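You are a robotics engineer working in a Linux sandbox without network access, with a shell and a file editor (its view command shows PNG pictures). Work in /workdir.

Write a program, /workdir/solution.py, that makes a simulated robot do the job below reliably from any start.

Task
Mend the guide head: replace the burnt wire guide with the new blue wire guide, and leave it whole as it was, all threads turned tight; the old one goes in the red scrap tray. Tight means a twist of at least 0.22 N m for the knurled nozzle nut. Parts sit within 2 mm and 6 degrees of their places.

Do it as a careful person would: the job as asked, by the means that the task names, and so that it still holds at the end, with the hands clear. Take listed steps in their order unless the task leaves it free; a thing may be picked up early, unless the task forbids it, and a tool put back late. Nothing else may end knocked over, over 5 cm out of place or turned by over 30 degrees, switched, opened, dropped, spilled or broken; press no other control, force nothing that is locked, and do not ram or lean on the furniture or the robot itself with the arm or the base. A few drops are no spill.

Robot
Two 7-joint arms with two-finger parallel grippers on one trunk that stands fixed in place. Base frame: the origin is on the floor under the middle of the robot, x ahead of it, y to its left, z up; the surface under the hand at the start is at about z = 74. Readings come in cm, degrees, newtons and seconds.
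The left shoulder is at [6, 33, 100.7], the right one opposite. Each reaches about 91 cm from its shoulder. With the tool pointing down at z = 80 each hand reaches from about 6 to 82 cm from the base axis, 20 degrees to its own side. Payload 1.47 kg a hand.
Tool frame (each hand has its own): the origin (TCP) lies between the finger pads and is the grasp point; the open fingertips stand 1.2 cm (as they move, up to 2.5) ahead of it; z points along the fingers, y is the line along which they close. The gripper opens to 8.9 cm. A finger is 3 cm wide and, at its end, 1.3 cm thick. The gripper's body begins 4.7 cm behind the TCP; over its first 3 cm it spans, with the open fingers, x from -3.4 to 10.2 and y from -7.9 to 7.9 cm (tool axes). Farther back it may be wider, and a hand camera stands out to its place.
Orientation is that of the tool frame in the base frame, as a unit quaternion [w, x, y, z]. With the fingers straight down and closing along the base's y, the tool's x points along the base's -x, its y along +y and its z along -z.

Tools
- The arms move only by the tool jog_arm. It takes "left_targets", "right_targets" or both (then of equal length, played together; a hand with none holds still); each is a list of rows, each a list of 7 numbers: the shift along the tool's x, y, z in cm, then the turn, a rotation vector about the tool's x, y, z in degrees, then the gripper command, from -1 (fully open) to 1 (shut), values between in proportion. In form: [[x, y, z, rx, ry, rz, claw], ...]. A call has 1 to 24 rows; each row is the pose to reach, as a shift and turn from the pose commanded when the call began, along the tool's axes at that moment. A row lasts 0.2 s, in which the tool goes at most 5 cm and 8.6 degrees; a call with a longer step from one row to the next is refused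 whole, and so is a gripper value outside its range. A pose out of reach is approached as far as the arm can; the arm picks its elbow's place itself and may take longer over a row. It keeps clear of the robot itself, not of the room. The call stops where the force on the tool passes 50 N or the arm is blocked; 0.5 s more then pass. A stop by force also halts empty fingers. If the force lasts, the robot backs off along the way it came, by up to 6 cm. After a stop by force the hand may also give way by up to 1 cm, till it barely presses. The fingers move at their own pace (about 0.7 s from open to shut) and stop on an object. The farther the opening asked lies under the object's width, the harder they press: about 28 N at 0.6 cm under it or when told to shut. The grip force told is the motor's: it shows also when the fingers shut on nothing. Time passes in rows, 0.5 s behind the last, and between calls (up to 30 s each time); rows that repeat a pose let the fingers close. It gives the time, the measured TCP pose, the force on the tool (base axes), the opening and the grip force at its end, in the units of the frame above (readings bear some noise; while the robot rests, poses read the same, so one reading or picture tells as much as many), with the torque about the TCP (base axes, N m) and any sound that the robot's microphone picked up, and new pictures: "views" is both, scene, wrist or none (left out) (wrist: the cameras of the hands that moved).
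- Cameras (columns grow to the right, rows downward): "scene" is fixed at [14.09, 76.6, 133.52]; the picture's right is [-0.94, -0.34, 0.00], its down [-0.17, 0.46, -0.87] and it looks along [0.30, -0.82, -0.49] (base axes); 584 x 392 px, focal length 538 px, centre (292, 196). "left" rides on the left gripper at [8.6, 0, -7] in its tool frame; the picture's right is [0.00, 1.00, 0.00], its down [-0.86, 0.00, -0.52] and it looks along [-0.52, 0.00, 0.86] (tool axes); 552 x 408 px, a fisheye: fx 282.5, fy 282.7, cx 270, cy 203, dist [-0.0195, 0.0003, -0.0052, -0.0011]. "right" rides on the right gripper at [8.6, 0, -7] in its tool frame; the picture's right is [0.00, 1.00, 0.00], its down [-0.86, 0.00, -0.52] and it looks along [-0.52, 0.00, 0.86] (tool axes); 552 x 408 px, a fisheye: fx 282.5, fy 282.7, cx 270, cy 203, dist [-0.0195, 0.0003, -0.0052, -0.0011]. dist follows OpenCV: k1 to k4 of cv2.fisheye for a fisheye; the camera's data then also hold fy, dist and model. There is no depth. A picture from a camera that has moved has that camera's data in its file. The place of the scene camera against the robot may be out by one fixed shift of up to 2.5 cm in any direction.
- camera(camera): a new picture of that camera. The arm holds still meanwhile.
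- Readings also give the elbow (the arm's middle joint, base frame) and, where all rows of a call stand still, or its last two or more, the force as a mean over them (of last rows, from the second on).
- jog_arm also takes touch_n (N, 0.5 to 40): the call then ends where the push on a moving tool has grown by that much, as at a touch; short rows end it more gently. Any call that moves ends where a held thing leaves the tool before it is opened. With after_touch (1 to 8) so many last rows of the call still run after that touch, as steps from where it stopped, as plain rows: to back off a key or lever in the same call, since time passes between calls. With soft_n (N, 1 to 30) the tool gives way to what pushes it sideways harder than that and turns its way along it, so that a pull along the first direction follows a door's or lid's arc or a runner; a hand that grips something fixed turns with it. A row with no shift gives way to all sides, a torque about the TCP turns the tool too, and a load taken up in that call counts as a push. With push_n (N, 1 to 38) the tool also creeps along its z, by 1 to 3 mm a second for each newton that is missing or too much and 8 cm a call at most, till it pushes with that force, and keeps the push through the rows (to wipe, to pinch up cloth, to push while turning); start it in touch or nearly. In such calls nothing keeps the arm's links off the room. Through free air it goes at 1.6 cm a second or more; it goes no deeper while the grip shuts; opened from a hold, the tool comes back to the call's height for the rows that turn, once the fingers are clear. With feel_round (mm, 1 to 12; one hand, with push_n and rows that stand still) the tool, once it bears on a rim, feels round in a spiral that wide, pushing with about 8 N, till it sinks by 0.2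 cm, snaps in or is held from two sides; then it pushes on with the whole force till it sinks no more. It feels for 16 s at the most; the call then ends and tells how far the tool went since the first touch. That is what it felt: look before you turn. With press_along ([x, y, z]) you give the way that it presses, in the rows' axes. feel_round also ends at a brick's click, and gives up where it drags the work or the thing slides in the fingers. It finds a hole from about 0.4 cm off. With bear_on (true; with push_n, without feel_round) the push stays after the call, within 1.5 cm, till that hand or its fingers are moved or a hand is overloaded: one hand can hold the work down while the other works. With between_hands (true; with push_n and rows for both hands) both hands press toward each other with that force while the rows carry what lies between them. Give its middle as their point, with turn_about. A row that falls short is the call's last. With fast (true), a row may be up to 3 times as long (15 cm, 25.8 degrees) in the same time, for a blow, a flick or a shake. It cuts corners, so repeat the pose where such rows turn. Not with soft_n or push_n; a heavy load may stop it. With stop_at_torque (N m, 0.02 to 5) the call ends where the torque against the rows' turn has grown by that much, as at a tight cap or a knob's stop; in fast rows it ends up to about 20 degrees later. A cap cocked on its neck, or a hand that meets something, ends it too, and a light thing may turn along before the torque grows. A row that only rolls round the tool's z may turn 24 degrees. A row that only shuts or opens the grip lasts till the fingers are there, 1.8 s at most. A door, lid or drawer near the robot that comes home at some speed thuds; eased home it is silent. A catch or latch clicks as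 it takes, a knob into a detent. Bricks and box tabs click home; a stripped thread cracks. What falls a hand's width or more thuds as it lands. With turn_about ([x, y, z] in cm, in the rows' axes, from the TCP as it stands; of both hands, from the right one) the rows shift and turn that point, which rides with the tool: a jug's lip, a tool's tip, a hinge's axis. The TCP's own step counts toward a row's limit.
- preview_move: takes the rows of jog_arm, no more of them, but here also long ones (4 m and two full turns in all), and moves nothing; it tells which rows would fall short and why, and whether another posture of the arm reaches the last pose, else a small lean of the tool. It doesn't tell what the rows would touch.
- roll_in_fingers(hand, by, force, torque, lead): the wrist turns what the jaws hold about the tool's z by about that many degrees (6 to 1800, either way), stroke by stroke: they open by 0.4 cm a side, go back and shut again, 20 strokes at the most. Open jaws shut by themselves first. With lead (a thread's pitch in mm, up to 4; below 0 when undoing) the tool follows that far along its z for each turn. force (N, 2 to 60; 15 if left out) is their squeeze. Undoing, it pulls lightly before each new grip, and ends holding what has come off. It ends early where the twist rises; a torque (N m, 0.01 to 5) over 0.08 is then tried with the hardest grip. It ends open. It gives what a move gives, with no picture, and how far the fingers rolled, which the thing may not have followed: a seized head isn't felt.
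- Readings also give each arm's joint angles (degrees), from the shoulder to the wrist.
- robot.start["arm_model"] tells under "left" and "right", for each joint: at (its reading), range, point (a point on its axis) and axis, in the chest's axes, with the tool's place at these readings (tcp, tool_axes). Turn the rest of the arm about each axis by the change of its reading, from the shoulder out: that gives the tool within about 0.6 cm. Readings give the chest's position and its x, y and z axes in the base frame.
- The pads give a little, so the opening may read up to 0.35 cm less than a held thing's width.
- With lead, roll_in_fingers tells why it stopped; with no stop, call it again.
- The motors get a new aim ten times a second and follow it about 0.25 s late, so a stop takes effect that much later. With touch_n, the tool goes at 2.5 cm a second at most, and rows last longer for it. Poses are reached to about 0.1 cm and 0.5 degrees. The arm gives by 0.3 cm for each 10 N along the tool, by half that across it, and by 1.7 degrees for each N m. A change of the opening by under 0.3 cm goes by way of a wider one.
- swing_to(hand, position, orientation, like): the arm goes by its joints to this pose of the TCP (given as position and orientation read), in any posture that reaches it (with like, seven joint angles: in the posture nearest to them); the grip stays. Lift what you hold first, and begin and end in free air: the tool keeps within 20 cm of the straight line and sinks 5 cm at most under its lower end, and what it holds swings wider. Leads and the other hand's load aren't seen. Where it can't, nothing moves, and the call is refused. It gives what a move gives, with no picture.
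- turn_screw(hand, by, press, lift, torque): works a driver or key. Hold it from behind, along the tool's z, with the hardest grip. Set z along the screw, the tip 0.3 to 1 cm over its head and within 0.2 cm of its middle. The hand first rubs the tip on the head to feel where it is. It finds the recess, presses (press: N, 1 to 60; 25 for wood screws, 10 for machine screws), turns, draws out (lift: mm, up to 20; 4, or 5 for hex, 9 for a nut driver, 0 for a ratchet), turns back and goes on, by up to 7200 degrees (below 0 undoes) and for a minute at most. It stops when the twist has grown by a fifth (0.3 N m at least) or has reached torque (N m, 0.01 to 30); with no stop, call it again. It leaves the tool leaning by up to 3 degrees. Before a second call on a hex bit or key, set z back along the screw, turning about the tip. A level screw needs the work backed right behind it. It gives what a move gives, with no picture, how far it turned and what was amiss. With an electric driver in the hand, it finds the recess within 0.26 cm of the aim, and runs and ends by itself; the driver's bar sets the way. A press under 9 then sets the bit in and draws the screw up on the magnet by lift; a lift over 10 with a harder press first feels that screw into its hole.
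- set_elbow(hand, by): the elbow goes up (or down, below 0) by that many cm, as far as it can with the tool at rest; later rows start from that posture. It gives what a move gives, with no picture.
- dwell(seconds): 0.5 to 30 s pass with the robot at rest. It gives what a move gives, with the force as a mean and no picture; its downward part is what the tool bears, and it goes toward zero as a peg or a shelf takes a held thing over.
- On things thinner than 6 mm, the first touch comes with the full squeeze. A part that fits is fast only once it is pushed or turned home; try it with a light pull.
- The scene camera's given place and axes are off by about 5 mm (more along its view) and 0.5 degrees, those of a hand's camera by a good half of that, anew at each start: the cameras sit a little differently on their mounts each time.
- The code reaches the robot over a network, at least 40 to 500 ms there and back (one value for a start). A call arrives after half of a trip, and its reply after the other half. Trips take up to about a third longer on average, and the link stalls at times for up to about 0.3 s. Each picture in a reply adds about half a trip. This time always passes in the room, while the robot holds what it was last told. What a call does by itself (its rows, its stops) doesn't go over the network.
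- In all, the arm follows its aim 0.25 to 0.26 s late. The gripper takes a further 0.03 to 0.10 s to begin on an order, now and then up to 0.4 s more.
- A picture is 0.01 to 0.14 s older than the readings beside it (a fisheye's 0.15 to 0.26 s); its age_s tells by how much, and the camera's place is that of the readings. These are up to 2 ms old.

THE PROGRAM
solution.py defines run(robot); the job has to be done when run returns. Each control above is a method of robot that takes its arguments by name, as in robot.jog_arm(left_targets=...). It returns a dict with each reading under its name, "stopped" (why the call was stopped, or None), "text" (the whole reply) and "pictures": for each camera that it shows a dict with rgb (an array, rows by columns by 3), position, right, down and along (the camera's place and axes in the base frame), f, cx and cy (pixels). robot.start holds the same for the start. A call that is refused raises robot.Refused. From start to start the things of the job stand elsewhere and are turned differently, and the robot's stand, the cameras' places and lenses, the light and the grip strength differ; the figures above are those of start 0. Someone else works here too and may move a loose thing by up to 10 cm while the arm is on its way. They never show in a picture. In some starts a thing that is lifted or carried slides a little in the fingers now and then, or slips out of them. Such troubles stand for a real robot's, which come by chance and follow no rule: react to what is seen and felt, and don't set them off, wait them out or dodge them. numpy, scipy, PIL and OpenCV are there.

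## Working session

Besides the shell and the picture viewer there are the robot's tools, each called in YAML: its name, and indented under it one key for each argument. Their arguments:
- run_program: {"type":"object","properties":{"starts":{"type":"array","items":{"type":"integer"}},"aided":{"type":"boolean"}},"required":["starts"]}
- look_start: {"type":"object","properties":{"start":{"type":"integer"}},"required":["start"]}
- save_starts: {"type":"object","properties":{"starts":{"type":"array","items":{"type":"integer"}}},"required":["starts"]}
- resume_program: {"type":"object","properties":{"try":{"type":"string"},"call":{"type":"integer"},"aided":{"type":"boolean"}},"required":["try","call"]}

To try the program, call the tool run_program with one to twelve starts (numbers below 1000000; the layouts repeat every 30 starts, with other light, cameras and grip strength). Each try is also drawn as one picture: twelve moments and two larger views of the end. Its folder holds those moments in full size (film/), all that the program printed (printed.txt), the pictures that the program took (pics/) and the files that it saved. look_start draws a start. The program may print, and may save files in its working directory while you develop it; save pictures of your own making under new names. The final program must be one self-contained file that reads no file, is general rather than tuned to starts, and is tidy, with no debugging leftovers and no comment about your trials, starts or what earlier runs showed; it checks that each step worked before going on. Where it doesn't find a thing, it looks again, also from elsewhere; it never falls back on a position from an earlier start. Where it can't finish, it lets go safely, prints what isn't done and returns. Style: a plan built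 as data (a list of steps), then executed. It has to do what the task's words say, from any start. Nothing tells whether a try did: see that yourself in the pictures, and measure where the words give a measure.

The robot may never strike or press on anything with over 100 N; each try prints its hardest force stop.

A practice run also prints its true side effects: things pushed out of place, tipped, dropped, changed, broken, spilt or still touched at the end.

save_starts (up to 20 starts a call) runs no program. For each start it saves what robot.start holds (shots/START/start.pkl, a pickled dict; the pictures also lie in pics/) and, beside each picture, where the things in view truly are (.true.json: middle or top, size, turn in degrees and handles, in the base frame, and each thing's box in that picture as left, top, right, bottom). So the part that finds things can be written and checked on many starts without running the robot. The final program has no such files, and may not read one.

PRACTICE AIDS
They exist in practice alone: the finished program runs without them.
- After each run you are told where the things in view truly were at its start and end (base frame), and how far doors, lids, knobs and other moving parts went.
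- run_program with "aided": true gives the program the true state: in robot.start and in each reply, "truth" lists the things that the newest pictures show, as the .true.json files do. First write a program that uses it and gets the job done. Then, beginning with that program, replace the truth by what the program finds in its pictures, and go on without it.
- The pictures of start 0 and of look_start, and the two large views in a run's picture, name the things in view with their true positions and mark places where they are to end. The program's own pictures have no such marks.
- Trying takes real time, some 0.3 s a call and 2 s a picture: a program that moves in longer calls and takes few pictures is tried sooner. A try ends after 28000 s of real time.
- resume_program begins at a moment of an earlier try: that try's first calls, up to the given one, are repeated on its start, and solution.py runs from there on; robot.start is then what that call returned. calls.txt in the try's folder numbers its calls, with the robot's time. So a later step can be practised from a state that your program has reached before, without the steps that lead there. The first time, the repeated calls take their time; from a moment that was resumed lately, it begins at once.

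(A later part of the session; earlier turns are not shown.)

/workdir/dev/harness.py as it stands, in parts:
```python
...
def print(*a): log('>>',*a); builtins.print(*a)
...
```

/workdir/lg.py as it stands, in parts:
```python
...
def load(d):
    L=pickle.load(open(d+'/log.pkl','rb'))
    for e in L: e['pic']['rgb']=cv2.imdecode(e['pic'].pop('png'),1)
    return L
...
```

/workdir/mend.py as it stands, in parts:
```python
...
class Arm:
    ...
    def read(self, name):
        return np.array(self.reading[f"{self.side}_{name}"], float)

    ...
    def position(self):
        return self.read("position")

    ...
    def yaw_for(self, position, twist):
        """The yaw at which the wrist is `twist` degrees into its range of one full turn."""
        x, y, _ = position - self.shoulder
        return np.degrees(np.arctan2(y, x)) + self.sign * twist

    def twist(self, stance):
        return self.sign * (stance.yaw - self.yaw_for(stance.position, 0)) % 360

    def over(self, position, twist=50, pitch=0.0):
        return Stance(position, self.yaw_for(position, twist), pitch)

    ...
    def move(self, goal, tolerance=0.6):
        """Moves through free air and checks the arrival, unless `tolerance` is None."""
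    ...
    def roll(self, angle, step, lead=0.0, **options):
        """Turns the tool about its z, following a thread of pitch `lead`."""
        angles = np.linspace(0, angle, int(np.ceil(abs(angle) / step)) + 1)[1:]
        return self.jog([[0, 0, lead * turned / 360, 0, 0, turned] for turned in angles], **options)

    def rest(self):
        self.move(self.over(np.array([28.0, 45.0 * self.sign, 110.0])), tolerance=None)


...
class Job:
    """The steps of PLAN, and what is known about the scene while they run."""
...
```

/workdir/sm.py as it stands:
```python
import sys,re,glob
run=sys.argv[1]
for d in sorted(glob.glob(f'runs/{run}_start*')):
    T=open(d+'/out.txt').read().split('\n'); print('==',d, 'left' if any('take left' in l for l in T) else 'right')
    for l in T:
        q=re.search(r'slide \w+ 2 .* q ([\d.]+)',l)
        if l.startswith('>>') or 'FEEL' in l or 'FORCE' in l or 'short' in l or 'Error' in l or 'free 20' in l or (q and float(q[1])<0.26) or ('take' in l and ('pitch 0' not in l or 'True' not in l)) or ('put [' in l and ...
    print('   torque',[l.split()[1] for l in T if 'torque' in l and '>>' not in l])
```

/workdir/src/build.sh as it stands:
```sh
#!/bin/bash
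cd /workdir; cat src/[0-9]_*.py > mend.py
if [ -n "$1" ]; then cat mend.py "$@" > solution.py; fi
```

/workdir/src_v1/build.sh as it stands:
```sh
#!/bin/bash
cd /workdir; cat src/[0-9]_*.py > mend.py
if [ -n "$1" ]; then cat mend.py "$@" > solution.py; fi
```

run_program:
  starts: [2,4,9,16]
  aided: true

```text
start 2: the program ran to its end; ended at 1643 s after 803 calls; force stops 0; side effects: none; picture: runs/019_start2/film.png
truly, at the start (base frame, cm): blue wire guide middle [50.4, -3.7, 76.4], turned 100.0 degrees; jet nozzle middle [33.0, 3.0, 85.3], turned -90.0 degrees; knurled nozzle nut middle [33.0, 3.0, 83.3], turned -90.0 degrees; red scrap tray top [31.0, -14.0, 75.4], turned -90.0 degrees; guide head middle [33.0, 3.0, 78.9], turned -90.0 degrees; guide kit board middle [37.0, 3.0, 75.4], turned -90.0 degrees; guide head leaflet middle [69.2, 8.3, 87.3], turned -90.0 degrees; red scrap tray middle [31.0, -14.0, 76.2], turned -90.0 degrees; red parts case middle [43.0, -45.5, 74.8], turned 7.0 degrees; blue parts case middle [29.0, -46.0, 74.8], turned -8.0 degrees
truly, at the end (base frame, cm): blue wire guide middle [32.9, 3.0, 82.8], turned 108.0 degrees; jet nozzle middle [32.9, 3.0, 85.3], turned 15.0 degrees; knurled nozzle nut middle [33.0, 3.0, 83.3], turned 5.0 degrees; burnt wire guide middle [30.8, -16.4, 76.4], turned -110.0 degrees; red scrap tray top [31.0, -16.3, 75.4], turned -93.0 degrees; guide head middle [33.0, 3.0, 78.9], turned -90.0 degrees; guide kit board middle [37.0, 3.0, 75.4], turned -90.0 degrees; red scrap tray middle [31.0, -16.3, 76.2], turned -93.0 degrees; guide head leaflet middle [69.2, 8.3, 87.3], turned -90.0 degrees
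truly, parts that move: brown mailer left inner wall turns from 90 (shut) to 0 (open) degrees: 0 at the start, 0 to 0 on the way, 0 at the end
set aside jet nozzle: the part left the fingers
scrap burnt wire guide: the part left the fingers
fit blue wire guide: the part left the fingers
fit retaining ring: the part left the fingers
The nut is tight at 0.38 N m.
Done: the new guide is in the head and the burnt one in the tray.

start 4: the program ran to its end; ended at 1192 s after 445 calls; force stops 0; side effects: guide worn was dropped, not set down; picture: runs/019_start4/film.png
truly, at the start (base frame, cm): blue wire guide middle [47.8, -1.1, 76.4], turned -76.0 degrees; jet nozzle middle [38.0, 8.0, 85.3], turned -90.0 degrees; knurled nozzle nut middle [38.0, 8.0, 83.3], turned -90.0 degrees; red scrap tray top [57.8, -6.8, 75.3], turned -120.0 degrees; guide head middle [38.0, 8.0, 78.9], turned -90.0 degrees; guide kit board middle [42.0, 8.0, 75.4], turned -90.0 degrees; red scrap tray middle [57.9, -6.8, 76.1], turned -120.0 degrees; blue parts case middle [34.0, -41.0, 74.8], turned -8.0 degrees
truly, at the end (base frame, cm): blue wire guide middle [47.8, -1.1, 76.4], turned -76.0 degrees; retaining ring middle [39.1, 21.1, 75.5], turned 109.0 degrees; jet nozzle middle [38.0, -5.1, 76.4], turned -59.0 degrees; knurled nozzle nut middle [49.6, 8.1, 76.3], turned -5.0 degrees; burnt wire guide middle [51.7, -2.3, 76.0], turned -129.0 degrees; red scrap tray top [57.8, -6.8, 75.3], turned -120.0 degrees; red scrap tray middle [57.9, -6.8, 76.1], turned -120.0 degrees; guide head middle [38.0, 8.0, 78.9], turned -90.0 degrees; guide kit board middle [42.0, 8.0, 75.4], turned -90.0 degrees; guide head leaflet middle [76.6, 10.9, 87.3], turned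 -86.0 degrees; blue parts case middle [34.0, -41.0, 74.8], turned -8.0 degrees; brown mailer left inner wall middle [38.1, -52.6, 74.1], turned to 0.0 degrees (shut 90.0, open 0.0); brown mailer left wall top middle [38.1, -55.7, 74.1], turned to 0.0 degrees (shut 90.0, open 0.0); brown mailer left front ear middle [30.1, -60.0, 74.1], turned to -0.0 degrees (shut 90.0, open 0.0); brown mailer left outer wall middle [38.1, -59.0, 74.1], turned to -0.0 degrees (shut 90.0, open 0.0); red parts case middle [48.0, -40.5, 74.8], turned 7.0 degrees
truly, parts that move: brown mailer left inner wall turns from 90 (shut) to 0 (open) degrees: 0 at the start, 0 to 0 on the way, 0 at the end; brown mailer left wall top turns from 90 (shut) to 0 (open) degrees: 0 at the start, 0 to 0 on the way, 0 at the end; brown mailer left front ear turns from 90 (shut) to 0 (open) degrees: -0 at the start, -0 to -0 on the way, -0 at the end; brown mailer left outer wall turns from 90 (shut) to 0 (open) degrees: -0 at the start, -0 to -0 on the way, -0 at the end; brown mailer left back ear turns from 90 (shut) to 0 (open) degrees: 0 at the start, 0 to 0 on the way, 0 at the end; brown mailer front wall turns from 90 (shut) to 0 (open) degrees: -0 at the start, -0 to -0 on the way, -0 at the end
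set aside jet nozzle: the part left the fingers
scrap burnt wire guide: the part left the fingers
scrap burnt wire guide: the fingers cannot get at the burnt wire guide
scrap burnt wire guide: the fingers cannot get at the burnt wire guide
scrap burnt wire guide: the fingers cannot get at the burnt wire guide
scrap burnt wire guide: the fingers cannot get at the burnt wire guide
scrap burnt wire guide: the fingers cannot get at the burnt wire guide
scrap burnt wire guide: the fingers cannot get at the burnt wire guide
scrap burnt wire guide: the fingers cannot get at the burnt wire guide
scrap burnt wire guide: the fingers cannot get at the burnt wire guide
Not done: scrap burnt wire guide; fit blue wire guide; fit retaining ring; fit jet nozzle; fit nozzle nut; tighten nozzle nut

start 9: the program ran to its end; ended at 6589 s after 2282 calls; force stops 0; side effects: none; picture: runs/019_start9/film.png
truly, at the start (base frame, cm): blue wire guide middle [34.3, -8.3, 76.4], turned 178.0 degrees; jet nozzle middle [33.0, 8.0, 85.3], turned -90.0 degrees; knurled nozzle nut middle [33.0, 8.0, 83.3], turned -90.0 degrees; red scrap tray top [53.0, -4.6, 75.3], turned 108.0 degrees; guide head middle [33.0, 8.0, 78.9], turned -90.0 degrees; guide kit board middle [37.0, 8.0, 75.4], turned -90.0 degrees; red scrap tray middle [53.1, -4.6, 76.1], turned 108.0 degrees; red parts case middle [43.0, -40.5, 74.8], turned 7.0 degrees; blue parts case middle [29.0, -41.0, 74.8], turned -8.0 degrees; guide head leaflet middle [75.6, 4.2, 87.3], turned -91.0 degrees
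truly, at the end (base frame, cm): blue wire guide middle [42.4, 3.7, 76.0], turned 86.0 degrees; retaining ring middle [35.0, 21.0, 75.5], turned -145.0 degrees; jet nozzle middle [26.9, 22.9, 76.2], turned -108.0 degrees; knurled nozzle nut middle [44.5, 8.0, 76.3], turned -127.0 degrees; burnt wire guide middle [53.4, -4.6, 76.6], turned -45.0 degrees; red scrap tray top [53.0, -4.6, 75.2], turned 108.0 degrees; blue parts case middle [29.0, -41.0, 74.8], turned -8.0 degrees; red parts case middle [43.0, -40.5, 74.8], turned 7.0 degrees; brown mailer left inner wall middle [33.1, -52.6, 74.1], turned to 0.0 degrees (shut 90.0, open 0.0); brown mailer left wall top middle [33.1, -55.8, 74.1], turned to 0.0 degrees (shut 90.0, open 0.0); brown mailer left outer wall middle [33.1, -59.0, 74.1], turned to -0.0 degrees (shut 90.0, open 0.0); brown mailer left front ear middle [25.1, -60.0, 74.1], turned to -0.0 degrees (shut 90.0, open 0.0); brown mailer left back ear middle [41.1, -60.0, 74.1], turned to 0.0 degrees (shut 90.0, open 0.0); brown mailer left lid wing middle [49.3, -60.9, 74.1], turned to 0.0 degrees (shut 90.0, open 0.0)
truly, parts that move: brown mailer left inner wall turns from 90 (shut) to 0 (open) degrees: 0 at the start, 0 to 0 on the way, 0 at the end; brown mailer left wall top turns from 90 (shut) to 0 (open) degrees: 0 at the start, 0 to 0 on the way, 0 at the end; brown mailer left outer wall turns from 90 (shut) to 0 (open) degrees: -0 at the start, -0 to -0 on the way, -0 at the end; brown mailer left front ear turns from 90 (shut) to 0 (open) degrees: -0 at the start, -0 to -0 on the way, -0 at the end; brown mailer left back ear turns from 90 (shut) to 0 (open) degrees: 0 at the start, 0 to 0 on the way, 0 at the end; brown mailer left lid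 wing turns from 90 (shut) to 0 (open) degrees: 0 at the start, 0 to 0 on the way, 0 at the end; brown mailer front wall turns from 90 (shut) to 0 (open) degrees: -0 at the start, -0 to -0 on the way, -0 at the end; brown mailer back wall turns from 90 (shut) to 0 (open) degrees: -0 at the start, -0 to -0 on the way, -0 at the end
set aside jet nozzle: the part left the fingers
scrap burnt wire guide: the part left the fingers
fit blue wire guide: the part left the fingers
fit blue wire guide: the fingers cannot get at the blue wire guide
fit blue wire guide: the blue wire guide is not in sight
fit blue wire guide: the blue wire guide is not in sight
fit blue wire guide: the blue wire guide is not in sight
fit blue wire guide: the blue wire guide is not in sight
fit blue wire guide: the fingers cannot get at the blue wire guide
fit blue wire guide: the blue wire guide is not in sight
Not done: fit blue wire guide; fit retaining ring; fit jet nozzle; fit nozzle nut; tighten nozzle nut

start 16: the program ran to its end; ended at 1506 s after 649 calls; force stops 0; side effects: none; picture: runs/019_start16/film.png
truly, at the start (base frame, cm): blue wire guide middle [37.4, 22.5, 76.4], turned -109.0 degrees; jet nozzle middle [38.0, 13.0, 85.3], turned -90.0 degrees; knurled nozzle nut middle [38.0, 13.0, 83.3], turned -90.0 degrees; red scrap tray top [37.9, -1.6, 75.4], turned 45.0 degrees; red scrap tray middle [37.9, -1.6, 76.2], turned 45.0 degrees; guide head middle [38.0, 13.0, 78.9], turned -90.0 degrees; guide kit board middle [42.0, 13.0, 75.4], turned -90.0 degrees
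truly, at the end (base frame, cm): jet nozzle middle [38.0, 13.0, 85.3], turned -109.0 degrees; knurled nozzle nut middle [38.0, 13.0, 83.3], turned 102.0 degrees; burnt wire guide middle [37.8, -1.8, 76.8], turned 34.0 degrees; red scrap tray top [37.9, -1.6, 75.4], turned 45.0 degrees; guide head middle [38.0, 13.0, 78.9], turned -90.0 degrees; guide kit board middle [42.0, 13.0, 75.4], turned -90.0 degrees; red scrap tray middle [37.9, -1.6, 76.2], turned 45.0 degrees; blue parts case middle [34.0, -36.0, 74.8], turned -8.0 degrees; brown mailer left front ear middle [30.1, -55.0, 74.1], turned to -0.0 degrees (shut 90.0, open 0.0); brown mailer left inner wall middle [38.1, -47.6, 74.1], turned to 0.0 degrees (shut 90.0, open 0.0); brown mailer left wall top middle [38.1, -50.8, 74.1], turned to 0.0 degrees (shut 90.0, open 0.0); brown mailer left outer wall middle [38.1, -54.0, 74.1], turned to -0.0 degrees (shut 90.0, open 0.0); brown mailer left back ear middle [46.1, -55.0, 74.1], turned to 0.0 degrees (shut 90.0, open 0.0); red parts case middle [48.0, -35.5, 74.8], turned 7.0 degrees; brown mailer front wall middle [30.0, -66.0, 74.1], turned to -0.0 degrees (shut 90.0, open 0.0); brown mailer middle [38.1, -66.0, 74.1], turned -90.0 degrees
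truly, parts that move: brown mailer left front ear turns from 90 (shut) to 0 (open) degrees: -0 at the start, -0 to -0 on the way, -0 at the end; brown mailer left inner wall turns from 90 (shut) to 0 (open) degrees: 0 at the start, 0 to 0 on the way, 0 at the end; brown mailer left wall top turns from 90 (shut) to 0 (open) degrees: 0 at the start, 0 to 0 on the way, 0 at the end; brown mailer left outer wall turns from 90 (shut) to 0 (open) degrees: -0 at the start, -0 to -0 on the way, -0 at the end; brown mailer left back ear turns from 90 (shut) to 0 (open) degrees: 0 at the start, 0 to 0 on the way, 0 at the end; brown mailer front wall turns from 90 (shut) to 0 (open) degrees: -0 at the start, -0 to -0 on the way, -0 at the end; brown mailer left lid wing turns from 90 (shut) to 0 (open) degrees: 0 at the start, 0 to 0 on the way, 0 at the end; brown mailer back wall turns from 90 (shut) to 0 (open) degrees: -0 at the start, -0 to -0 on the way, -0 at the end
set aside jet nozzle: the part left the fingers
set aside retaining ring: the part left the fingers
scrap burnt wire guide: the part left the fingers
fit blue wire guide: the part left the fingers
fit retaining ring: the part left the fingers
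The nut is tight at 0.41 N m.
Done: the new guide is in the head and the burnt one in the tray.
```

```bash
cd /workdir; python3 sm.py 019 | awk '!s[$0]++' | cut -c1-150 | grep -v "free 20 q 0.[01]" | head -120
```

```text
== runs/019_start16 left
    [30] free 20 q 0.42 at [37.4  22.5  76.49] tilt 0 err [-0.   -0.    0.09] true tilt 0 dt 5.66
    [41] slide nut 2 0.60 q 0.25 moved [-0.02 -0.02  0.  ] err [-0.01  0.   -0.07] true tilt 0
   DROP 103 jet nozzle row 7 of 14 [46.83 20.21 88.55]
>> set aside jet nozzle: the part left the fingers
    [133] free 20 q 0.62 at [46.19 20.07 76.46] tilt 0 err [-0.01 -0.03  0.06] true tilt 0 dt 8.02
>> set aside retaining ring: the part left the fingers
    [202] free 20 q 0.69 at [42.9  27.72 75.58] tilt 0 err [-0.    0.02  0.08] true tilt 0 dt 6.90
   DROP 217 burnt wire guide row 13 of 20 [37.87 -0.74 88.61]
>> scrap burnt wire guide: the part left the fingers
    [247] free 20 q 0.42 at [37.82 -0.2  76.9 ] tilt 0 err [0.02 0.   0.1 ] true tilt 0 dt 6.89
   DROP 292 blue wire guide row 4 of 11 [39.82 17.26 89.67]
>> fit blue wire guide: the part left the fingers
    [336] free 20 q 0.21 at [41.33 22.65 76.05] tilt 75 err [0.03 0.05 0.05] true tilt 77 dt 10.82
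  [336] take left [41.33 22.66 78.43] twist 274.38 pitch 15 put -59.57 True open 3.60 cost 0.90
  [350] put [48.42 29.97 77.63] twist 185.27 pitch -59.57
    [372] free 20 q 0.43 at [50.73 29.89 76.47] tilt 0 err [ 0.03 -0.01  0.07] true tilt 0 dt 6.62
   DROP 428 retaining ring row 0 of 7 [42.89 27.72 82.49]
>> fit retaining ring: the part left the fingers
    [458] free 20 q 0.68 at [42.99 27.73 75.55] tilt 0 err [-0.01  0.03  0.05] true tilt 0 dt 6.19
    [546] slide nut 2 0.60 q 0.25 moved [0.02 0.13 0.  ] err [-0.03  0.09 -0.07] true tilt 0
>> The nut is tight at 0.41 N m.
>> Done: the new guide is in the head and the burnt one in the tray.
   torque ['0.07', '0.17', '0.11', '0.22', '0.30', '0.34', '0.41']
== runs/019_start2 right
    [30] free 20 q 0.43 at [50.39 -3.69 76.49] tilt 1 err [-0.01  0.01  0.09] true tilt 0 dt 5.78
   DROP 121 jet nozzle row 5 of 12 [32.98 14.16 88.68]
   short 122  row 6 (row 6: joint 1 at its end (1 is at the shoulder); short by 1.4 cm and 5.0 degrees)
   short 123  row 3 (row 3: joint 1 at its end (1 is at the shoulder); short by 0.6 cm and 1.0 degrees)
    [152] free 20 q 0.56 at [30.34 14.08 76.23] tilt 121 err [ 0.04 -0.02  0.03] true tilt 121 dt 6.86
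  [152] take right [28.2  13.47 78.87] twist 228.54 pitch 0 put -31.33 False open 4.00 cost 21.30
  [169] put [32.36 19.16 77.97] twist 322.02 pitch -31.33
    [191] free 20 q 0.54 at [33.28 15.82 76.26] tilt 110 err [-0.02  0.02  0.06] true tilt 110 dt 7.65
   DROP 233 burnt wire guide row 1 of 8 [32.36 -2.72 88.62]
    [263] free 20 q 0.29 at [30.08 -7.4  76.03] tilt 75 err [-0.02 -0.    0.03] true tilt 77 dt 6.60
  [263] take right [30.08 -7.31 77.77] twist 321.87 pitch 0 put 0.00 False open 3.60 cost 17.68
   DROP 315 blue wire guide row 4 of 11 [38.69  2.05 89.71]
    [368] free 20 q 0.26 at [40.23 -6.73 76.02] tilt 76 err [ 0.03 -0.03  0.02] true tilt 77 dt 8.47
  [368] take right [40.3  -5.93 77.76] twist 313.26 pitch 0 put 0.00 False open 3.60 cost 19.66
    [375] slide guide 2 1.50 q 0.23 moved [0.02 0.02 0.  ] err [ 0.04 -0.01  0.02] true tilt 77
    [403] free 20 q 0.22 at [40.76 19.18 76.04] tilt 75 err [-0.04 -0.02  0.04] true tilt 77 dt 6.91
  [403] take right [40.89 19.17 77.91] twist 59.88 pitch 15 put -60.29 True open 3.60 cost -1.23
  [420] put [44.85 18.17 77.65] twist 138.94 pitch -60.29
    [442] free 20 q 0.46 at [44.63 19.87 76.49] tilt 0 err [ 0.03 -0.03  0.09] true tilt 0 dt 7.03
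   DROP 506 retaining ring row 1 of 8 [41.03  8.48 89.62]
    [536] free 20 q 0.63 at [41.47  8.95 75.54] tilt 1 err [ 0.07 -0.05  0.04] true tilt 0 dt 5.51
      FEEL ROUND
  [584] take right [33.25 16.3  78.36] twist 147.67 pitch 0 put 0.00 False open 4.80 cost 17.24
    [622] free 20 q 0.50 at [33.   16.01 76.25] tilt 110 err [0.   0.01 0.05] true tilt 110 dt 6.67
  [622] take right [32.73 16.02 78.08] twist 243.93 pitch 33 put -62.00 True open 4.00 cost 4.49
  [638] put [28.11 19.13 77.59] twist 63.27 pitch -62.00
    [661] free 20 q 0.59 at [26.98 19.07 76.46] tilt 0 err [-0.02 -0.03  0.06] true tilt 0 dt 5.79
>> The nut is tight at 0.38 N m.
   torque ['0.00', '0.08', '0.08', '0.17', '0.38']
== runs/019_start4 left
    [29] free 20 q 0.43 at [47.81 -1.07 76.43] tilt 0 err [0.01 0.03 0.03] true tilt 0 dt 6.12
    [40] slide nut 2 0.60 q 0.25 moved [ 0.03 -0.02  0.  ] err [ 0.01  0.   -0.08] true tilt 0
   DROP 110 jet nozzle row 0 of 7 [38.17  5.59 88.65]
    [140] free 20 q 0.61 at [41.   -2.77 76.43] tilt 1 err [-0.    0.03  0.03] true tilt 0 dt 7.71
  [140] take left [40.93 -3.15 77.96] twist 125.36 pitch 10 put 10.00 True open 4.00 cost -1.31
    [149] slide nozzle 2 0.60 q 0.23 moved [0.   0.03 0.  ] err [-0.    0.09 -0.01] true tilt 0
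  [154] put [37.93 -5.33 77.98] twist 125.34 pitch 10.00
    [176] free 20 q 0.57 at [38.04 -5.06 76.41] tilt 0 err [0.04 0.04 0.01] true tilt 0 dt 7.88
   DROP 216 burnt wire guide row 5 of 12 [51.15 -1.92 88.59]
   short 219  row 3 (row 3: joint 1 at its end (1 is at the shoulder); short by 0.3 cm and 0.0 degrees)
   short 220  row 1 (row 1: joint 1 at its end (1 is at the shoulder); short by 2.0 cm and 0.0 degrees)
   short 221  row 6 (row 6: joint 1 at its end (1 is at the shoulder); short by 0.4 cm and 0.0 degrees)
   short 222  row 1 (row 1: joint 1 at its end (1 is at the shoulder); short by 2.0 cm and 0.0 degrees)
    [247] free 20 q 0.24 at [51.76 -2.36 75.97] tilt 75 err [ 0.06 -0.06 -0.03] true tilt 77 dt 6.16
>> scrap burnt wire guide: the fingers cannot get at the burnt wire guide
    [275] free 20 q 0.23 at [51.75 -2.34 75.99] tilt 76 err [ 0.05 -0.04 -0.01] true tilt 77 dt 6.40
    [303] free 20 q 0.23 at [51.75 -2.35 75.95] tilt 77 err [ 0.05 -0.05 -0.05] true tilt 77 dt 6.01
    [331] free 20 q 0.23 at [51.75 -2.36 75.91] tilt 76 err [ 0.05 -0.06 -0.09] true tilt 77 dt 6.22
    [359] free 20 q 0.22 at [51.74 -2.36 75.95] tilt 75 err [ 0.04 -0.06 -0.05] true tilt 77 dt 6.66
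    [387] free 20 q 0.22 at [51.74 -2.35 75.94] tilt 76 err [ 0.04 -0.05 -0.06] true tilt 77 dt 7.63
    [415] free 20 q 0.23 at [51.74 -2.35 75.93] tilt 76 err [ 0.04 -0.05 -0.07] true tilt 77 dt 5.94
    [443] free 20 q 0.24 at [51.74 -2.36 75.98] tilt 75 err [ 0.04 -0.06 -0.02] true tilt 77 dt 7.31
>> Not done: scrap burnt wire guide; fit blue wire guide; fit retaining ring; fit jet nozzle; fit nozzle nut; tighten nozzle nut
   torque []
== runs/019_start9 right
    [29] free 20 q 0.43 at [34.31 -8.31 76.5 ] tilt 0 err [ 0.01 -0.01  0.1 ] true tilt 0 dt 5.56
    [40] slide nut 2 0.60 q 0.23 moved [0.02 0.01 0.  ] err [ 0.01  0.   -0.04] true tilt 0
   DROP 116 jet nozzle row 1 of 8 [33.07 11.76 88.58]
    [147] free 20 q 0.52 at [26.94 22.94 76.3 ] tilt 108 err [0.04 0.04 0.1 ] true tilt 108 dt 7.85
   DROP 188 burnt wire guide row 3 of 10 [42.85  1.69 88.63]
    [218] free 20 q 0.42 at [42.28  2.05 76.54] tilt 0 err [-0.02 -0.05  0.14] true tilt 0 dt 7.81
   DROP 261 blue wire guide row 5 of 12 [36.46  8.4  89.69]
    [429] free 20 q 0.21 at [42.43  3.68 76.06] tilt 77 err [ 0.03 -0.02  0.06] true tilt 77 dt 6.58
>> fit blue wire guide: the fingers cannot get at the blue wire guide
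   short 616 rm can: row 22 (row 22: the arm would meet the other arm; short by 0.5 cm and 0.0 degrees)
   short 618  arm can: row 3 (row 3: the arm would meet the other arm; short by 0.1 cm and 7.0 degrees)
   short 620  arm can: row 1 (row 1: the arm would meet the other arm; short by 0.0 cm and 7.0 degrees)
   short 622  arm can: row 1 (row 1: the arm would meet the other arm; short by 0.0 cm and 7.0 degrees)
   short 623  arm can: row 1 (row 1: the arm would meet the other arm; short by 0.0 cm and 8.0 degrees)
   short 624  arm can: row 1 (row 1: the arm would meet the other arm; short by 0.0 cm and 8.0 degrees)
   short 625  arm can: row 2 (row 2: the arm would meet the other arm; short by 0.0 cm and 6.0 degrees)
   short 626  arm can: row 1 (row 1: the arm would meet the other arm; short by 0.0 cm and 8.0 degrees)
   short 627  arm can: row 1 (row 1: the arm would meet the other arm; short by 0.0 cm and 8.0 degrees)
>> fit blue wire guide: the blue wire guide is not in sight
   short 948 rm can: row 10 (row 10: the arm would meet the other arm; short by 0.5 cm and 0.0 degrees)
   short 950  arm can: row 2 (row 2: the arm would meet the other arm; short by 0.0 cm and 4.0 degrees)
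   short 952  arm can: row 1 (row 1: the arm would meet the other arm; short by 0.0 cm and 7.0 degrees)
   short 954  arm can: row 1 (row 1: the arm would meet the other arm; short by 0.0 cm and 8.0 degrees)
   short 955  arm can: row 1 (row 1: the arm would meet the other arm; short by 0.0 cm and 8.0 degrees)
   short 956  arm can: row 1 (row 1: the arm would meet the other arm; short by 0.0 cm and 8.0 degrees)
   short 957  arm can: row 1 (row 1: the arm would meet the other arm; short by 0.0 cm and 8.0 degrees)
   short 958  arm can: row 1 (row 1: the arm would meet the other arm; short by 0.0 cm and 8.0 degrees)
   short 959  arm can: row 1 (row 1: the arm would meet the other arm; short by 0.0 cm and 8.0 degrees)
   short 1281 rm can: row 10 (row 10: the arm would meet the other arm; short by 0.5 cm and 0.0 degrees)
   short 1283 arm can: row 4 (row 4: the arm would meet the other arm; short by 0.1 cm and 10.0 degrees)
   short 1285  arm can: row 1 (row 1: the arm would meet the other arm; short by 0.0 cm and 7.0 degrees)
   short 1287  arm can: row 1 (row 1: the arm would meet the other arm; short by 0.0 cm and 8.0 degrees)
   short 1288  arm can: row 1 (row 1: the arm would meet the other arm; short by 0.0 cm and 8.0 degrees)
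   short 1289  arm can: row 1 (row 1: the arm would meet the other arm; short by 0.0 cm and 8.0 degrees)
   short 1290  arm can: row 1 (row 1: the arm would meet the other arm; short by 0.0 cm and 7.0 degrees)
   short 1291  arm can: row 1 (row 1: the arm would meet the other arm; short by 0.0 cm and 8.0 degrees)
   short 1292  arm can: row 2 (row 2: the arm would meet the other arm; short by 0.0 cm and 5.0 degrees)
   short 1613  row 4 (row 4: joint 1 at its end (1 is at the shoulder); short by 2.7 cm and 1.0 degrees)
   short 1615  row 1 (row 1: joint 1 at its end (1 is at the shoulder); short by 1.7 cm and 8.0 degrees)
   short 1617  row 1 (row 1: joint 1 at its end (1 is at the shoulder); short by 0.7 cm and 4.0 degrees)
```

```bash
cd /workdir && cat > cl.py <<'E'
import pickle,numpy as np,sys
d,side,a,b=sys.argv[1],sys.argv[2],int(sys.argv[3]),int(sys.argv[4])
st,calls=pickle.load(open(f'runs/{d}/calls.pkl','rb'))
for i in range(a,b):
    n,k,c=calls[i]
    kk=' '.join(f'{x}={y}' if 'targets' not in x else f'{len(y)}x{np.round(y[-1],1).tolist()}' for x,y in k.items() if x!='views')
    print(i+1,kk,'|',c[side+'_position'],'F',c[side+'_contact_force'],'w',c[side+'_width'],(np.round(c[side+'_joint angles']).astype(int).tolist() if len(sys.argv)>5 else ''),(c['stopped'] or '')[:60],c.get('sound') or '')
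E
python3 cl.py 019_start2 right 112 128 j; python3 cl.py 019_start4 left 210 226 j; grep -n "tray" runs/019_start2/out.txt | head -20
```

```text
113 2x[0.0, 0.1, -0.1, -0.2, 0.1, -0.2, 0.1] | [32.88, 3.13, 91.96] F [0.0, 0.7, 0.4] w 3.96 [155, -66, -76, 120, -63, 89, -85]  
114 2x[-0.1, -0.1, 0.0, 0.2, -0.2, -0.2, 0.1] | [33.01, 3.04, 91.91] F [0.0, 0.5, 0.2] w 3.96 [155, -66, -76, 120, -63, 89, -85]  
115 20x[0.1, -0.0, 5.0, -0.1, 0.2, 0.3, 0.1] touch_n=4 | [32.9, 3.02, 86.95] F [-0.6, 0.7, 0.4] w 3.96 [155, -69, -82, 124, -68, 85, -84]  
116 1x[0.0, 0.0, 0.0, 0.0, 0.0, 0.0, 0.1] | [32.89, 3.02, 86.97] F [-0.4, -1.1, 1.4] w 3.96 [155, -69, -82, 124, -68, 85, -84]  
117 2x[-0.0, 0.0, 0.0, 0.2, -0.2, -0.2, 0.1] | [32.9, 3.02, 86.97] F [0.1, 0.0, 0.0] w 3.96 [155, -69, -82, 124, -68, 85, -83]  
118 1x[0.0, 0.0, 0.0, 0.0, 0.0, 0.0, 1.0] | [32.89, 3.02, 86.98] F [0.2, 0.4, 0.5] w 2.42 [156, -69, -82, 124, -68, 85, -83]  
119 2x[0.0, 0.0, 0.0, 0.0, 0.0, 0.0, 1.0] | [32.89, 3.02, 86.98] F [0.3, -0.8, 0.6] w 2.42 [156, -69, -82, 124, -68, 85, -83]  
120 6x[-0.0, -0.0, -1.7, -0.2, -0.0, 0.0, 1.0] touch_n=7 | [33.0, 3.07, 88.72] F [-0.3, -0.2, -2.0] w 2.42 [155, -68, -80, 122, -66, 86, -84]  
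121 2x[0.1, -0.0, 0.0, -0.1, -0.1, 0.0, 1.0] | [32.95, 2.99, 88.7] F [0.5, -0.1, -0.6] w 2.42 [155, -68, -80, 123, -66, 86, -84]  
122 12x[-0.7, 13.0, -0.0, -0.0, 0.3, 51.8, 1.0] | [32.82, 12.8, 88.67] F [-0.2, 0.3, 0.0] w 3.08 [175, -62, -90, 105, -64, 82, -45]  
123 20x[1.7, 2.6, 9.3, 0.4, -0.3, 12.6, 1.0] touch_n=4 | [32.88, 12.86, 87.71] F [0.1, 1.1, 0.6] w 0.01 [175, -64, -90, 106, -65, 82, -43]  
124 seconds=2 | [32.89, 12.86, 87.72] F [0.0, 0.1, 0.4] w 0.01 [175, -64, -90, 106, -65, 82, -43]  
125 9x[0.0, 0.0, -2.5, 0.4, 0.0, 0.0, 1.0] touch_n=7 | [32.91, 12.85, 90.25] F [1.0, -0.8, -0.8] w 0.01 [175, -59, -91, 104, -60, 82, -45]  
126 2x[0.0, -0.0, -0.5, 0.0, 0.0, 0.0, 1.0] | [32.78, 12.92, 90.63] F [-0.4, -0.1, 0.5] w 0.01 [176, -59, -90, 104, -60, 83, -45]  
127 9x[0.0, 0.0, -2.5, 0.0, 0.0, 0.0, 1.0] touch_n=7 | [32.93, 12.88, 93.17] F [-0.8, -0.3, -0.1] w 0.01 [176, -56, -89, 102, -56, 84, -47]  
128 3x[0.2, -0.1, -5.9, 0.0, 0.0, 0.0, 1.0] | [32.65, 12.87, 99.08] F [-0.2, -0.2, -0.9] w 0.01 [176, -45, -91, 97, -45, 85, -53]  
211 1x[0.0, 0.0, 0.0, 0.0, 0.0, 0.0, 0.3] | [38.03, 8.04, 85.78] F [1.0, -0.4, 0.3] w 2.92 [134, -75, -79, 133, -71, 87, -81]  
212 2x[-0.0, -0.0, -0.0, -0.2, -0.6, 0.0, 0.3] | [38.08, 8.07, 85.75] F [-0.5, -0.3, -1.0] w 2.92 [134, -74, -79, 133, -71, 87, -80]  
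213 1x[0.0, 0.0, 0.0, 0.0, 0.0, 0.0, 1.0] | [38.08, 8.07, 85.77] F [-0.7, 0.1, 0.4] w 1.29 [134, -74, -79, 133, -71, 87, -80]  
214 2x[0.0, 0.0, 0.0, 0.0, 0.0, 0.0, 1.0] | [38.08, 8.07, 85.77] F [-0.5, -0.3, 0.6] w 1.29 [134, -74, -79, 133, -71, 87, -80]  
215 9x[-0.0, 0.0, -2.5, 0.1, -0.0, -0.0, 1.0] touch_n=7 | [38.06, 8.09, 88.28] F [-0.1, -0.3, 0.3] w 1.29 [134, -73, -76, 132, -68, 89, -81]  
216 2x[-0.0, -0.0, -0.3, 0.1, -0.0, -0.0, 1.0] | [38.07, 8.09, 88.54] F [0.0, -0.4, -0.1] w 1.29 [134, -73, -75, 131, -68, 89, -81]  
217 12x[-16.1, -18.7, -0.1, 0.7, -4.9, 14.5, 1.0] | [57.72, -6.83, 88.82] F [-1.2, 0.2, 1.1] w 0.03 [175, -74, -90, 75, -79, 92, -112]  
218 seconds=2 | [57.71, -6.83, 88.81] F [0.4, -0.7, 0.5] w 0.03 [175, -74, -90, 75, -79, 92, -112]  
219 9x[-0.2, -0.0, -2.5, -0.3, -0.0, 0.0, 1.0] touch_n=7 | [57.86, -6.69, 89.3] F [0.0, -0.6, -0.3] w 0.03 [175, -75, -88, 74, -80, 93, -112]  
220 2x[-0.1, -0.2, -2.5, -0.3, -0.0, 0.0, 1.0] | [57.85, -6.67, 89.86] F [-0.3, -0.9, -0.8] w 0.03 [175, -74, -88, 74, -80, 94, -112]  
221 9x[-0.2, -0.0, -2.5, -0.3, -0.0, 0.0, 1.0] touch_n=7 | [58.02, -6.37, 91.23] F [-0.1, -0.5, -0.6] w 0.03 [176, -72, -89, 73, -78, 94, -113]  
222 4x[-0.5, -0.3, -7.7, -0.2, 0.1, 0.5, 1.0] | [58.02, -6.3, 91.76] F [0.3, 0.0, -0.1] w 0.03 [176, -72, -89, 72, -78, 94, -113]  
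223 1x[0.0, 0.0, 0.0, 0.0, 0.0, 0.0, -1.0] | [57.99, -6.34, 91.76] F [0.2, 0.0, -0.5] w 8.86 [175, -72, -89, 73, -78, 94, -112]  
224 10x[19.5, 13.8, -9.3, -0.8, 5.6, -8.4, -1.0] | [38.0, 8.03, 99.19] F [0.4, -0.5, 1.0] w 8.86 [136, -69, -63, 121, -57, 101, -87]  
225 1x[0.0, 0.0, 0.0, 0.0, 0.0, 0.0, -1.0] | [38.0, 8.02, 99.2] F [0.1, -0.2, 1.0] w 8.86 [136, -69, -63, 121, -57, 101, -87]  
226 2x[0.2, -0.2, 0.2, 0.0, -0.2, 0.5, -1.0] | [37.87, 7.79, 98.95] F [0.6, -0.2, 0.2] w 8.86 [137, -69, -63, 121, -58, 100, -88]  
4:    tray [ 30.99 -14.11  75.04] 90.00 [31.0, -14.0, 76.2]
31:    tray [ 30.98 -14.11  75.04] 90.00 [31.0, -14.0, 76.2]
61:    tray [ 30.89 -16.41  75.04] 86.99 [31.0, -16.3, 76.2]
70:    tray [ 30.29 -16.23  75.04] 86.82 [31.0, -16.3, 76.2]
83:    tray [ 31.02 -16.37  75.04] 86.31 [31.0, -16.3, 76.2]
132:    tray [ 31.03 -16.38  75.04] 86.63 [31.0, -16.3, 76.2]
201:>> Done: the new guide is in the head and the burnt one in the tray.
```

```bash
cd /workdir && cat > jp.py <<'E'
import pickle,numpy as np,sys,glob
import matplotlib; matplotlib.use('Agg'); import matplotlib.pyplot as plt
ds=sys.argv[1:]; f,ax=plt.subplots(len(ds),1,figsize=(13,2.3*len(ds)),squeeze=False)
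for a,d in zip(ax[:,0],ds):
    st,calls=pickle.load(open(f'runs/{d}/calls.pkl','rb')); side='left' if 'take left' in open(f'runs/{d}/out.txt').read() else 'right'
    C=[c for n,k,c in calls[:800] if side+'_elbow' in c]
    J=np.array([c[side+'_joint angles'] for c in C]); E=np.array([c[side+'_elbow'] for c in C])
    for i in (0,1,2,4,6): a.plot(J[:,i],label=f'J{i+1}',lw=1)
    a.plot((E[:,2]-100)*4,'k',label='elbow z'); a.set_title(d+' '+side,fontsize=8); a.grid()
ax[0,0].legend(ncol=6,fontsize=7); plt.tight_layout(); plt.savefig('pics/j.png',dpi=85)
E
python3 jp.py 019_start2 019_start4 019_start16 017_start7 017_start18 2>&1 | tail -3
```

```text
    import matplotlib; matplotlib.use('Agg'); import matplotlib.pyplot as plt
    ^^^^^^^^^^^^^^^^^
ModuleNotFoundError: No module named 'matplotlib'
```

```bash
cd /workdir && cat > jp.py <<'E'
import pickle,numpy as np,sys,glob
for d in sys.argv[2:]:
    st,calls=pickle.load(open(f'runs/{d}/calls.pkl','rb')); side='left' if 'take left' in open(f'runs/{d}/out.txt').read() else 'right'
    C=[c for n,k,c in calls[:int(sys.argv[1])] if side+'_elbow' in c]
    J=np.array([c[side+'_joint angles'] for c in C]); E=np.array([c[side+'_elbow'] for c in C]); s=max(len(C)//36,1)
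    print(d,side,'min elbow z',E[:,2].min(),'min x',E[:,0].min(),'J1 range',J[:,0].min(),J[:,0].max()); print('  J1',J[::s,0].round().astype(int).tolist()); print('  J3',J[::s,2].round().astype(int).tolist()); print('  Ez',E[::s,2].round().astype(int).tolist())
E
python3 jp.py 800 019_start2 019_start4 019_start16 017_start7 017_start18 017_start3 016_start1; python3 cl.py 019_start2 right 0 60 j | cut -c1-150 | awk 'NR%2==0'
```

```text
019_start2 right min elbow z 101.56 min x -6.63 J1 range -121.3 175.6
  J1 [94, 149, 156, 155, 158, 155, 152, 96, 92, 60, 60, 61, 70, 47, 46, 41, 51, 38, 37, 31, 48, -22, -31, -20, -93, -81, -81, -80, -72, -97, -53, -62, -49, -54, -63, -63, -49]
  J3 [-54, -93, -86, -85, -101, -76, -72, -34, -47, -7, -6, -7, -23, -14, -14, 12, 15, 1, 26, 36, 8, 76, 88, 74, 137, 122, 134, 134, 123, 130, 96, 109, 102, 108, 115, 115, 98]
  Ez [124, 122, 112, 112, 126, 114, 119, 127, 109, 130, 130, 130, 130, 131, 125, 130, 126, 129, 120, 118, 119, 128, 129, 128, 124, 118, 130, 120, 122, 115, 114, 128, 130, 130, 129, 129, 124]
019_start4 left min elbow z 99.88 min x -4.3 J1 range -95.6 175.6
  J1 [84, 71, 166, 133, 127, 133, 133, 122, 139, 135, 140, 167, 168, 172, 160, 133, 99, 134, 175, 128, 64, 48, 26, -4, -62, -90, -52, -87, -52, -89, -90, -73, -90, -59, -90, -53, -88, -96]
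  J3 [-44, -32, -118, -74, -88, -81, -80, -79, -94, -74, -61, -116, -102, -103, -90, -73, -71, -72, -90, -66, -31, -9, 13, 52, 62, 106, 66, 82, 65, 74, 71, 54, 74, 64, 73, 65, 75, 65]
  Ez [124, 129, 123, 112, 126, 111, 110, 126, 122, 109, 111, 125, 117, 116, 113, 112, 121, 111, 109, 120, 125, 130, 124, 122, 112, 117, 120, 106, 119, 100, 101, 104, 103, 114, 102, 119, 101, 109]
019_start16 left min elbow z 93.47 min x -6.79 J1 range -117.8 26.2
  J1 [-64, 23, 24, 25, 26, 18, 7, -33, -20, 2, 4, -50, -20, -57, -57, -60, -56, -58, -71, -81, -59, -117, -38, -61, -58, -84, -85, -44, -88, -43, -83, -59, -60, -60, -56, -56, -53]
  J3 [40, 16, 8, 7, 6, 13, 8, 51, 36, 30, 25, 59, 51, 60, 93, 99, 80, 60, 59, 80, 104, 122, 68, 65, 58, 77, 95, 74, 97, 72, 96, 68, 77, 78, 81, 81, 59]
  Ez [126, 129, 131, 130, 130, 130, 130, 130, 128, 130, 130, 130, 130, 116, 119, 117, 128, 115, 116, 116, 98, 126, 128, 127, 126, 106, 118, 125, 121, 126, 116, 109, 108, 108, 116, 116, 119]
017_start7 left min elbow z 110.75 min x 3.93 J1 range -31.7 100.2
  J1 [79, 67, 64, 62, 34, 29, 24, 20, 18, 17, 17, 15, -6, 19, 19, 12, 18, 32, 14, -8, -6, -6, -8, -5, -5, -31, -31, -5, -4, 2, 8, 6, 9, 11, 12, 12, 12, 12]
  J3 [-43, -37, -5, -46, 0, -1, 4, 8, 10, 12, 5, 13, 16, 9, 9, 2, 10, 10, 28, 33, 34, 34, 20, 34, 33, 42, 42, 33, 32, 22, 24, 22, 19, 17, 16, 16, 16, 16]
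  Ez [124, 129, 120, 119, 120, 130, 130, 130, 130, 130, 124, 131, 130, 131, 130, 129, 130, 126, 119, 130, 130, 130, 126, 130, 130, 130, 130, 130, 131, 124, 130, 130, 130, 130, 130, 130, 130, 130]
017_start18 left min elbow z 119.38 min x -16.06 J1 range -60.3 46.1
  J1 [-60, -27, 46, -7, 29, -13, 29, 30, 12, 29, 18, 29, 30, 17, 33, 32, 37, 38, 12, -6, 13, 32, 34, 34, 22, 31, 33, 22, 22, 32, 33, 34, 0, 38, -1, -1, -2, 17]
  J3 [31, 44, -3, 46, 0, 44, 0, -1, 34, 0, -11, 0, -1, 42, -5, -11, -6, -6, -27, 1, -19, -8, -5, -5, 35, -7, -4, -16, -14, -4, -4, 12, 33, -9, 32, 32, 33, 12]
  Ez [128, 123, 125, 120, 130, 128, 130, 130, 130, 129, 130, 129, 130, 130, 130, 129, 131, 130, 130, 130, 130, 130, 129, 130, 129, 130, 130, 130, 130, 130, 129, 130, 128, 130, 129, 130, 129, 130]
017_start3 right min elbow z 105.57 min x -12.32 J1 range 5.4 79.7
  J1 [22, 63, 45, 34, 53, 34, 53, 33, 33, 63, 33, 60, 50, 48, 35, 22, 25, 36, 21, 9, 9, 20, 8, 9, 24, 8, 9, 14, 9, 24, 10, 6, 32, 6, 6, 17, 18, 19]
  J3 [-27, -49, -35, -17, -54, -17, -53, -16, -16, -26, -15, -33, -57, -20, -19, 4, 9, 8, 28, 24, 24, 13, 24, 24, 17, 25, 26, 27, 28, 14, 32, 30, -13, 29, 29, 10, 9, 8]
  Ez [122, 122, 113, 118, 113, 117, 114, 118, 118, 123, 117, 126, 116, 126, 117, 108, 111, 121, 118, 117, 117, 122, 115, 116, 123, 117, 117, 117, 119, 121, 117, 115, 117, 116, 116, 117, 117, 118]
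016_start1 right min elbow z 117.88 min x 3.38 J1 range 20.9 93.0
  J1 [59, 64, 55, 60, 93, 91, 88, 87, 69, 58, 61, 57, 60, 58, 55, 52, 41, 42, 55, 58, 57, 55, 55, 64, 52, 51, 59, 52, 32, 48, 48, 38, 38, 60, 32, 33, 45]
  J3 [-22, -7, -26, -4, -38, -36, -33, -31, -24, -1, -4, 0, -4, -6, 1, -8, -10, -11, 2, -2, -6, 1, 2, -1, 5, 5, -14, 5, 5, -12, -12, 19, 19, -4, 26, 24, 12]
  Ez [129, 130, 128, 129, 127, 128, 128, 128, 123, 129, 129, 129, 128, 120, 128, 130, 126, 126, 129, 129, 118, 129, 129, 120, 128, 128, 124, 130, 128, 126, 125, 128, 128, 128, 128, 128, 129]
2 12x[3.9, 30.9, 10.1, 0.0, 0.0, -4.3, -1.0] | [39.82, 6.16, 99.22] F [-0.8, 0.6, 0.4] w 8.85 [166, -22, -106, 102, -23, 73, -119]  
4 4x[7.1, -2.6, 0.2, 0.1, 0.1, -3.8, -1.0] | [33.15, 3.11, 99.12] F [0.5, 1.0, 0.7] w 8.85 [132, -16, -72, 117, -16, 69, -122]  
6 12x[0.2, -0.1, 0.1, -0.2, -0.2, 85.0, -1.0] | [32.78, 3.08, 98.7] F [0.1, -0.4, 0.2] w 8.85 [114, -9, -58, 119, -8, 66, -43]  
8 12x[-0.1, 0.1, -0.3, 0.1, 0.0, 85.1, -1.0] | [33.02, 2.89, 98.98] F [-0.8, 0.0, -0.4] w 8.85 [103, -7, -48, 118, -6, 67, 40]  
10 12x[-0.0, -0.1, -0.0, 0.2, 0.0, 84.8, -1.0] | [32.75, 3.06, 99.03] F [-1.0, -0.4, 0.7] w 8.85 [96, -6, -41, 118, -5, 66, 124]  
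12 15x[0.1, -0.1, 5.5, 19.0, 13.4, -108.7, -1.0] | [33.03, 3.0, 93.51] F [-0.6, 0.0, 0.6] w 8.85 [106, -20, -51, 142, -35, 36, 36]  
14 12x[-0.1, -0.1, 0.0, 14.0, -16.4, -79.2, -1.0] | [32.9, 2.97, 93.53] F [0.6, -0.6, -1.1] w 8.85 [144, -27, -82, 123, -30, 64, -48]  
16 10x[0.0, 0.0, 0.0, -11.2, -18.0, -64.1, -1.0] | [32.96, 3.03, 93.44] F [0.2, 0.1, -0.4] w 8.85 [139, -35, -71, 133, -59, 63, -89]  
18 2x[0.0, 0.0, 0.0, -0.2, -0.0, 0.1, -1.0] | [32.96, 3.0, 93.41] F [0.2, -0.1, 0.1] w 8.85 [139, -35, -71, 133, -59, 63, -89]  
20 17x[0.2, 0.0, 8.1, -0.2, 0.3, -0.0, -1.0] touch_n=4 | [50.19, -3.63, 85.44] F [0.5, -0.4, -0.2] w 8.85 [152, -49, -105, 108, -52, 67, -96]  
22 9x[0.0, 0.0, -2.5, 0.1, 0.0, 0.0, -1.0] touch_n=7 | [50.13, -3.64, 87.81] F [-0.1, -0.4, 0.0] w 8.85 [151, -47, -102, 107, -50, 70, -97]  
24 17x[-0.2, 0.0, 0.1, 0.1, -0.1, 120.0, -1.0] | [50.42, -3.71, 98.98] F [-0.7, 0.3, 0.6] w 8.85 [158, -23, -115, 98, -22, 73, 5]  
26 1x[0.0, 0.0, 0.0, 0.0, 0.0, 0.0, -1.0] | [50.42, -3.7, 99.09] F [0.4, 1.2, -0.3] w 8.85 [158, -23, -115, 98, -22, 73, 5]  
28 17x[0.0, 0.0, -0.0, -0.1, 0.3, 120.2, -1.0] | [50.4, -3.63, 99.2] F [0.2, 0.4, 0.1] w 8.85 [161, -20, -119, 99, -19, 72, 123]  
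30 1x[0.0, 0.0, 0.0, 0.0, 0.0, 0.0, -1.0] | [50.27, -3.65, 92.71] F [-1.0, 0.4, -1.0] w 8.85 [160, -25, -118, 106, -25, 64, 127]  
32 2x[0.0, 0.0, 0.0, -0.2, 0.0, -0.0, -0.4] | [50.28, -3.65, 92.71] F [0.8, 0.6, 0.6] w 6.1 [160, -26, -118, 106, -25, 64, 127]  
34 12x[2.7, -5.5, 0.0, -0.4, 0.6, -86.7, -0.4] | [33.1, 2.84, 92.51] F [-0.7, -0.2, -0.1] w 6.1 [154, -64, -76, 120, -61, 88, -86]  
36 2x[-0.0, -0.1, 0.3, 0.2, 0.0, 0.1, -0.4] | [33.02, 2.94, 89.66] F [-1.0, -0.8, -0.4] w 6.1 [155, -65, -80, 122, -63, 85, -86]  
38 2x[0.0, 0.1, -0.1, -0.2, -0.5, 0.1, -0.4] | [32.98, 3.1, 89.66] F [-0.2, -0.4, 0.3] w 6.1 [155, -65, -80, 122, -64, 85, -85]  
40 21x[0.0, 0.0, 5.0, 0.2, 0.0, -0.4, -0.4] touch_n=4 | [32.95, 2.99, 84.66] F [0.9, 0.1, -0.2] w 6.1 [155, -67, -86, 125, -69, 80, -84]  
42 2x[-0.0, 0.0, -0.1, 0.2, -0.1, -0.1, -0.4] | [32.99, 3.0, 84.79] F [0.3, 0.1, 0.5] w 6.1 [156, -67, -86, 125, -69, 81, -84]  
44 2x[-0.1, -0.0, 0.0, 0.2, -0.1, 0.1, -0.4] | [33.0, 2.97, 84.75] F [-0.5, 0.4, 0.1] w 6.1 [155, -67, -86, 125, -69, 80, -84]  
46 1x[0.0, 0.0, 0.0, 0.0, 0.0, 0.0, 1.0] | [32.91, 3.0, 84.74] F [-1.3, -2.1, 1.5] w 4.48 [156, -67, -86, 125, -68, 80, -84]  
48 1x[0.0, 0.0, 0.0, 0.0, 0.0, 0.0, -0.3] | [32.91, 3.0, 84.74] F [-0.3, 1.1, 0.3] w 5.62 [156, -67, -86, 125, -68, 80, -84]  
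50 2x[0.0, 0.0, -0.1, 0.3, -0.2, -0.4, -0.3] | [33.06, 2.98, 84.86] F [-0.9, 0.0, 0.2] w 5.62 [158, -26, -102, 129, -34, 50, 135]  
52 2x[-0.0, -0.1, 0.0, 0.0, 0.5, -0.3, -0.3] | [32.97, 3.09, 84.63] F [0.4, 0.5, 0.0] w 5.62 [160, -26, -104, 129, -34, 50, 135]  
54 1x[0.0, 0.0, 0.0, 0.0, 0.0, 0.0, 1.0] | [32.98, 3.02, 84.78] F [-0.4, -3.3, 2.5] w 4.51 [159, -26, -103, 129, -34, 50, 135]  
56 16x[0.0, 0.0, -0.1, 0.0, 0.0, -240.0, 1.0] | [33.04, 3.01, 84.9] F [0.5, -0.5, -0.3] w 4.48 [155, -68, -86, 125, -69, 81, -84]  
58 13x[0.0, 0.0, 0.0, 0.0, 0.0, 240.3, -0.3] | [33.1, 3.1, 84.88] F [-0.2, -0.6, -0.1] w 5.64 [159, -26, -103, 128, -35, 51, 135]  
60 2x[0.0, -0.0, 0.1, 0.1, 0.1, 0.1, -0.3] | [32.9, 2.95, 84.79] F [-0.3, 0.1, -0.5] w 5.64 [158, -26, -102, 129, -34, 50, 135]  
```

```bash
cd /workdir && cat > dev/elbow.py <<'E'

def run(robot):
    job=Job(robot); arm,other=job.arms; other.rest(); out=open('out.txt','w')
    def J(): return arm.read('joint angles').round().astype(int).tolist(), round(arm.read('elbow')[2]), round(arm.reading['time_s'],1)
    def swing():
        st=arm.stance; q=np.roll(Rotation.from_matrix(st.axes).as_quat(),1)
        like=[float(arm.yaw_for(st.position,0)),0,0,100,0,80,float(arm.twist(st)-180)]
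        try: arm.reading=robot.swing_to(hand=arm.side,position=st.position.tolist(),orientation=q.tolist(),like=like); print('  swing',J(),arm.position-st.position,arm.reading['text'][-150:].replace('\n','|'),file=out)
        except robot.Refused as e: print('refused',e,file=out)
    print('start',J(),file=out)
    arm.move(arm.over(np.array([40,6,103.]),45),None); print('first',J(),file=out)
    arm.reading=robot.set_elbow(hand='right',by=30); print('elbow',J(),arm.reading['text'][-150:].replace('\n','|'),file=out)
    for mode in ('none','elbow'):
        swing(); rng=np.random.default_rng(0); L=[]
        for i in range(24):
            p=np.array([rng.uniform(26,55),rng.uniform(-15,20),rng.uniform(90,100)])
            arm.move(arm.over(p,rng.uniform(40,300)),None); a=J()
            if mode=='elbow':
                p0=arm.position; arm.reading=robot.set_elbow(hand='right',by=30); L.append((a[0][2],J()[0][2],round(float(np.linalg.norm(arm.position-p0)),1),round(J()[2]-a[2])))
            else: L.append(a[0][2])
        print(mode,L,file=out)
        arm.move(arm.over(np.array([40,0,105.]),100),None)
    out.close()
E
src/build.sh dev/elbow.py
```

```text
(no output)
```

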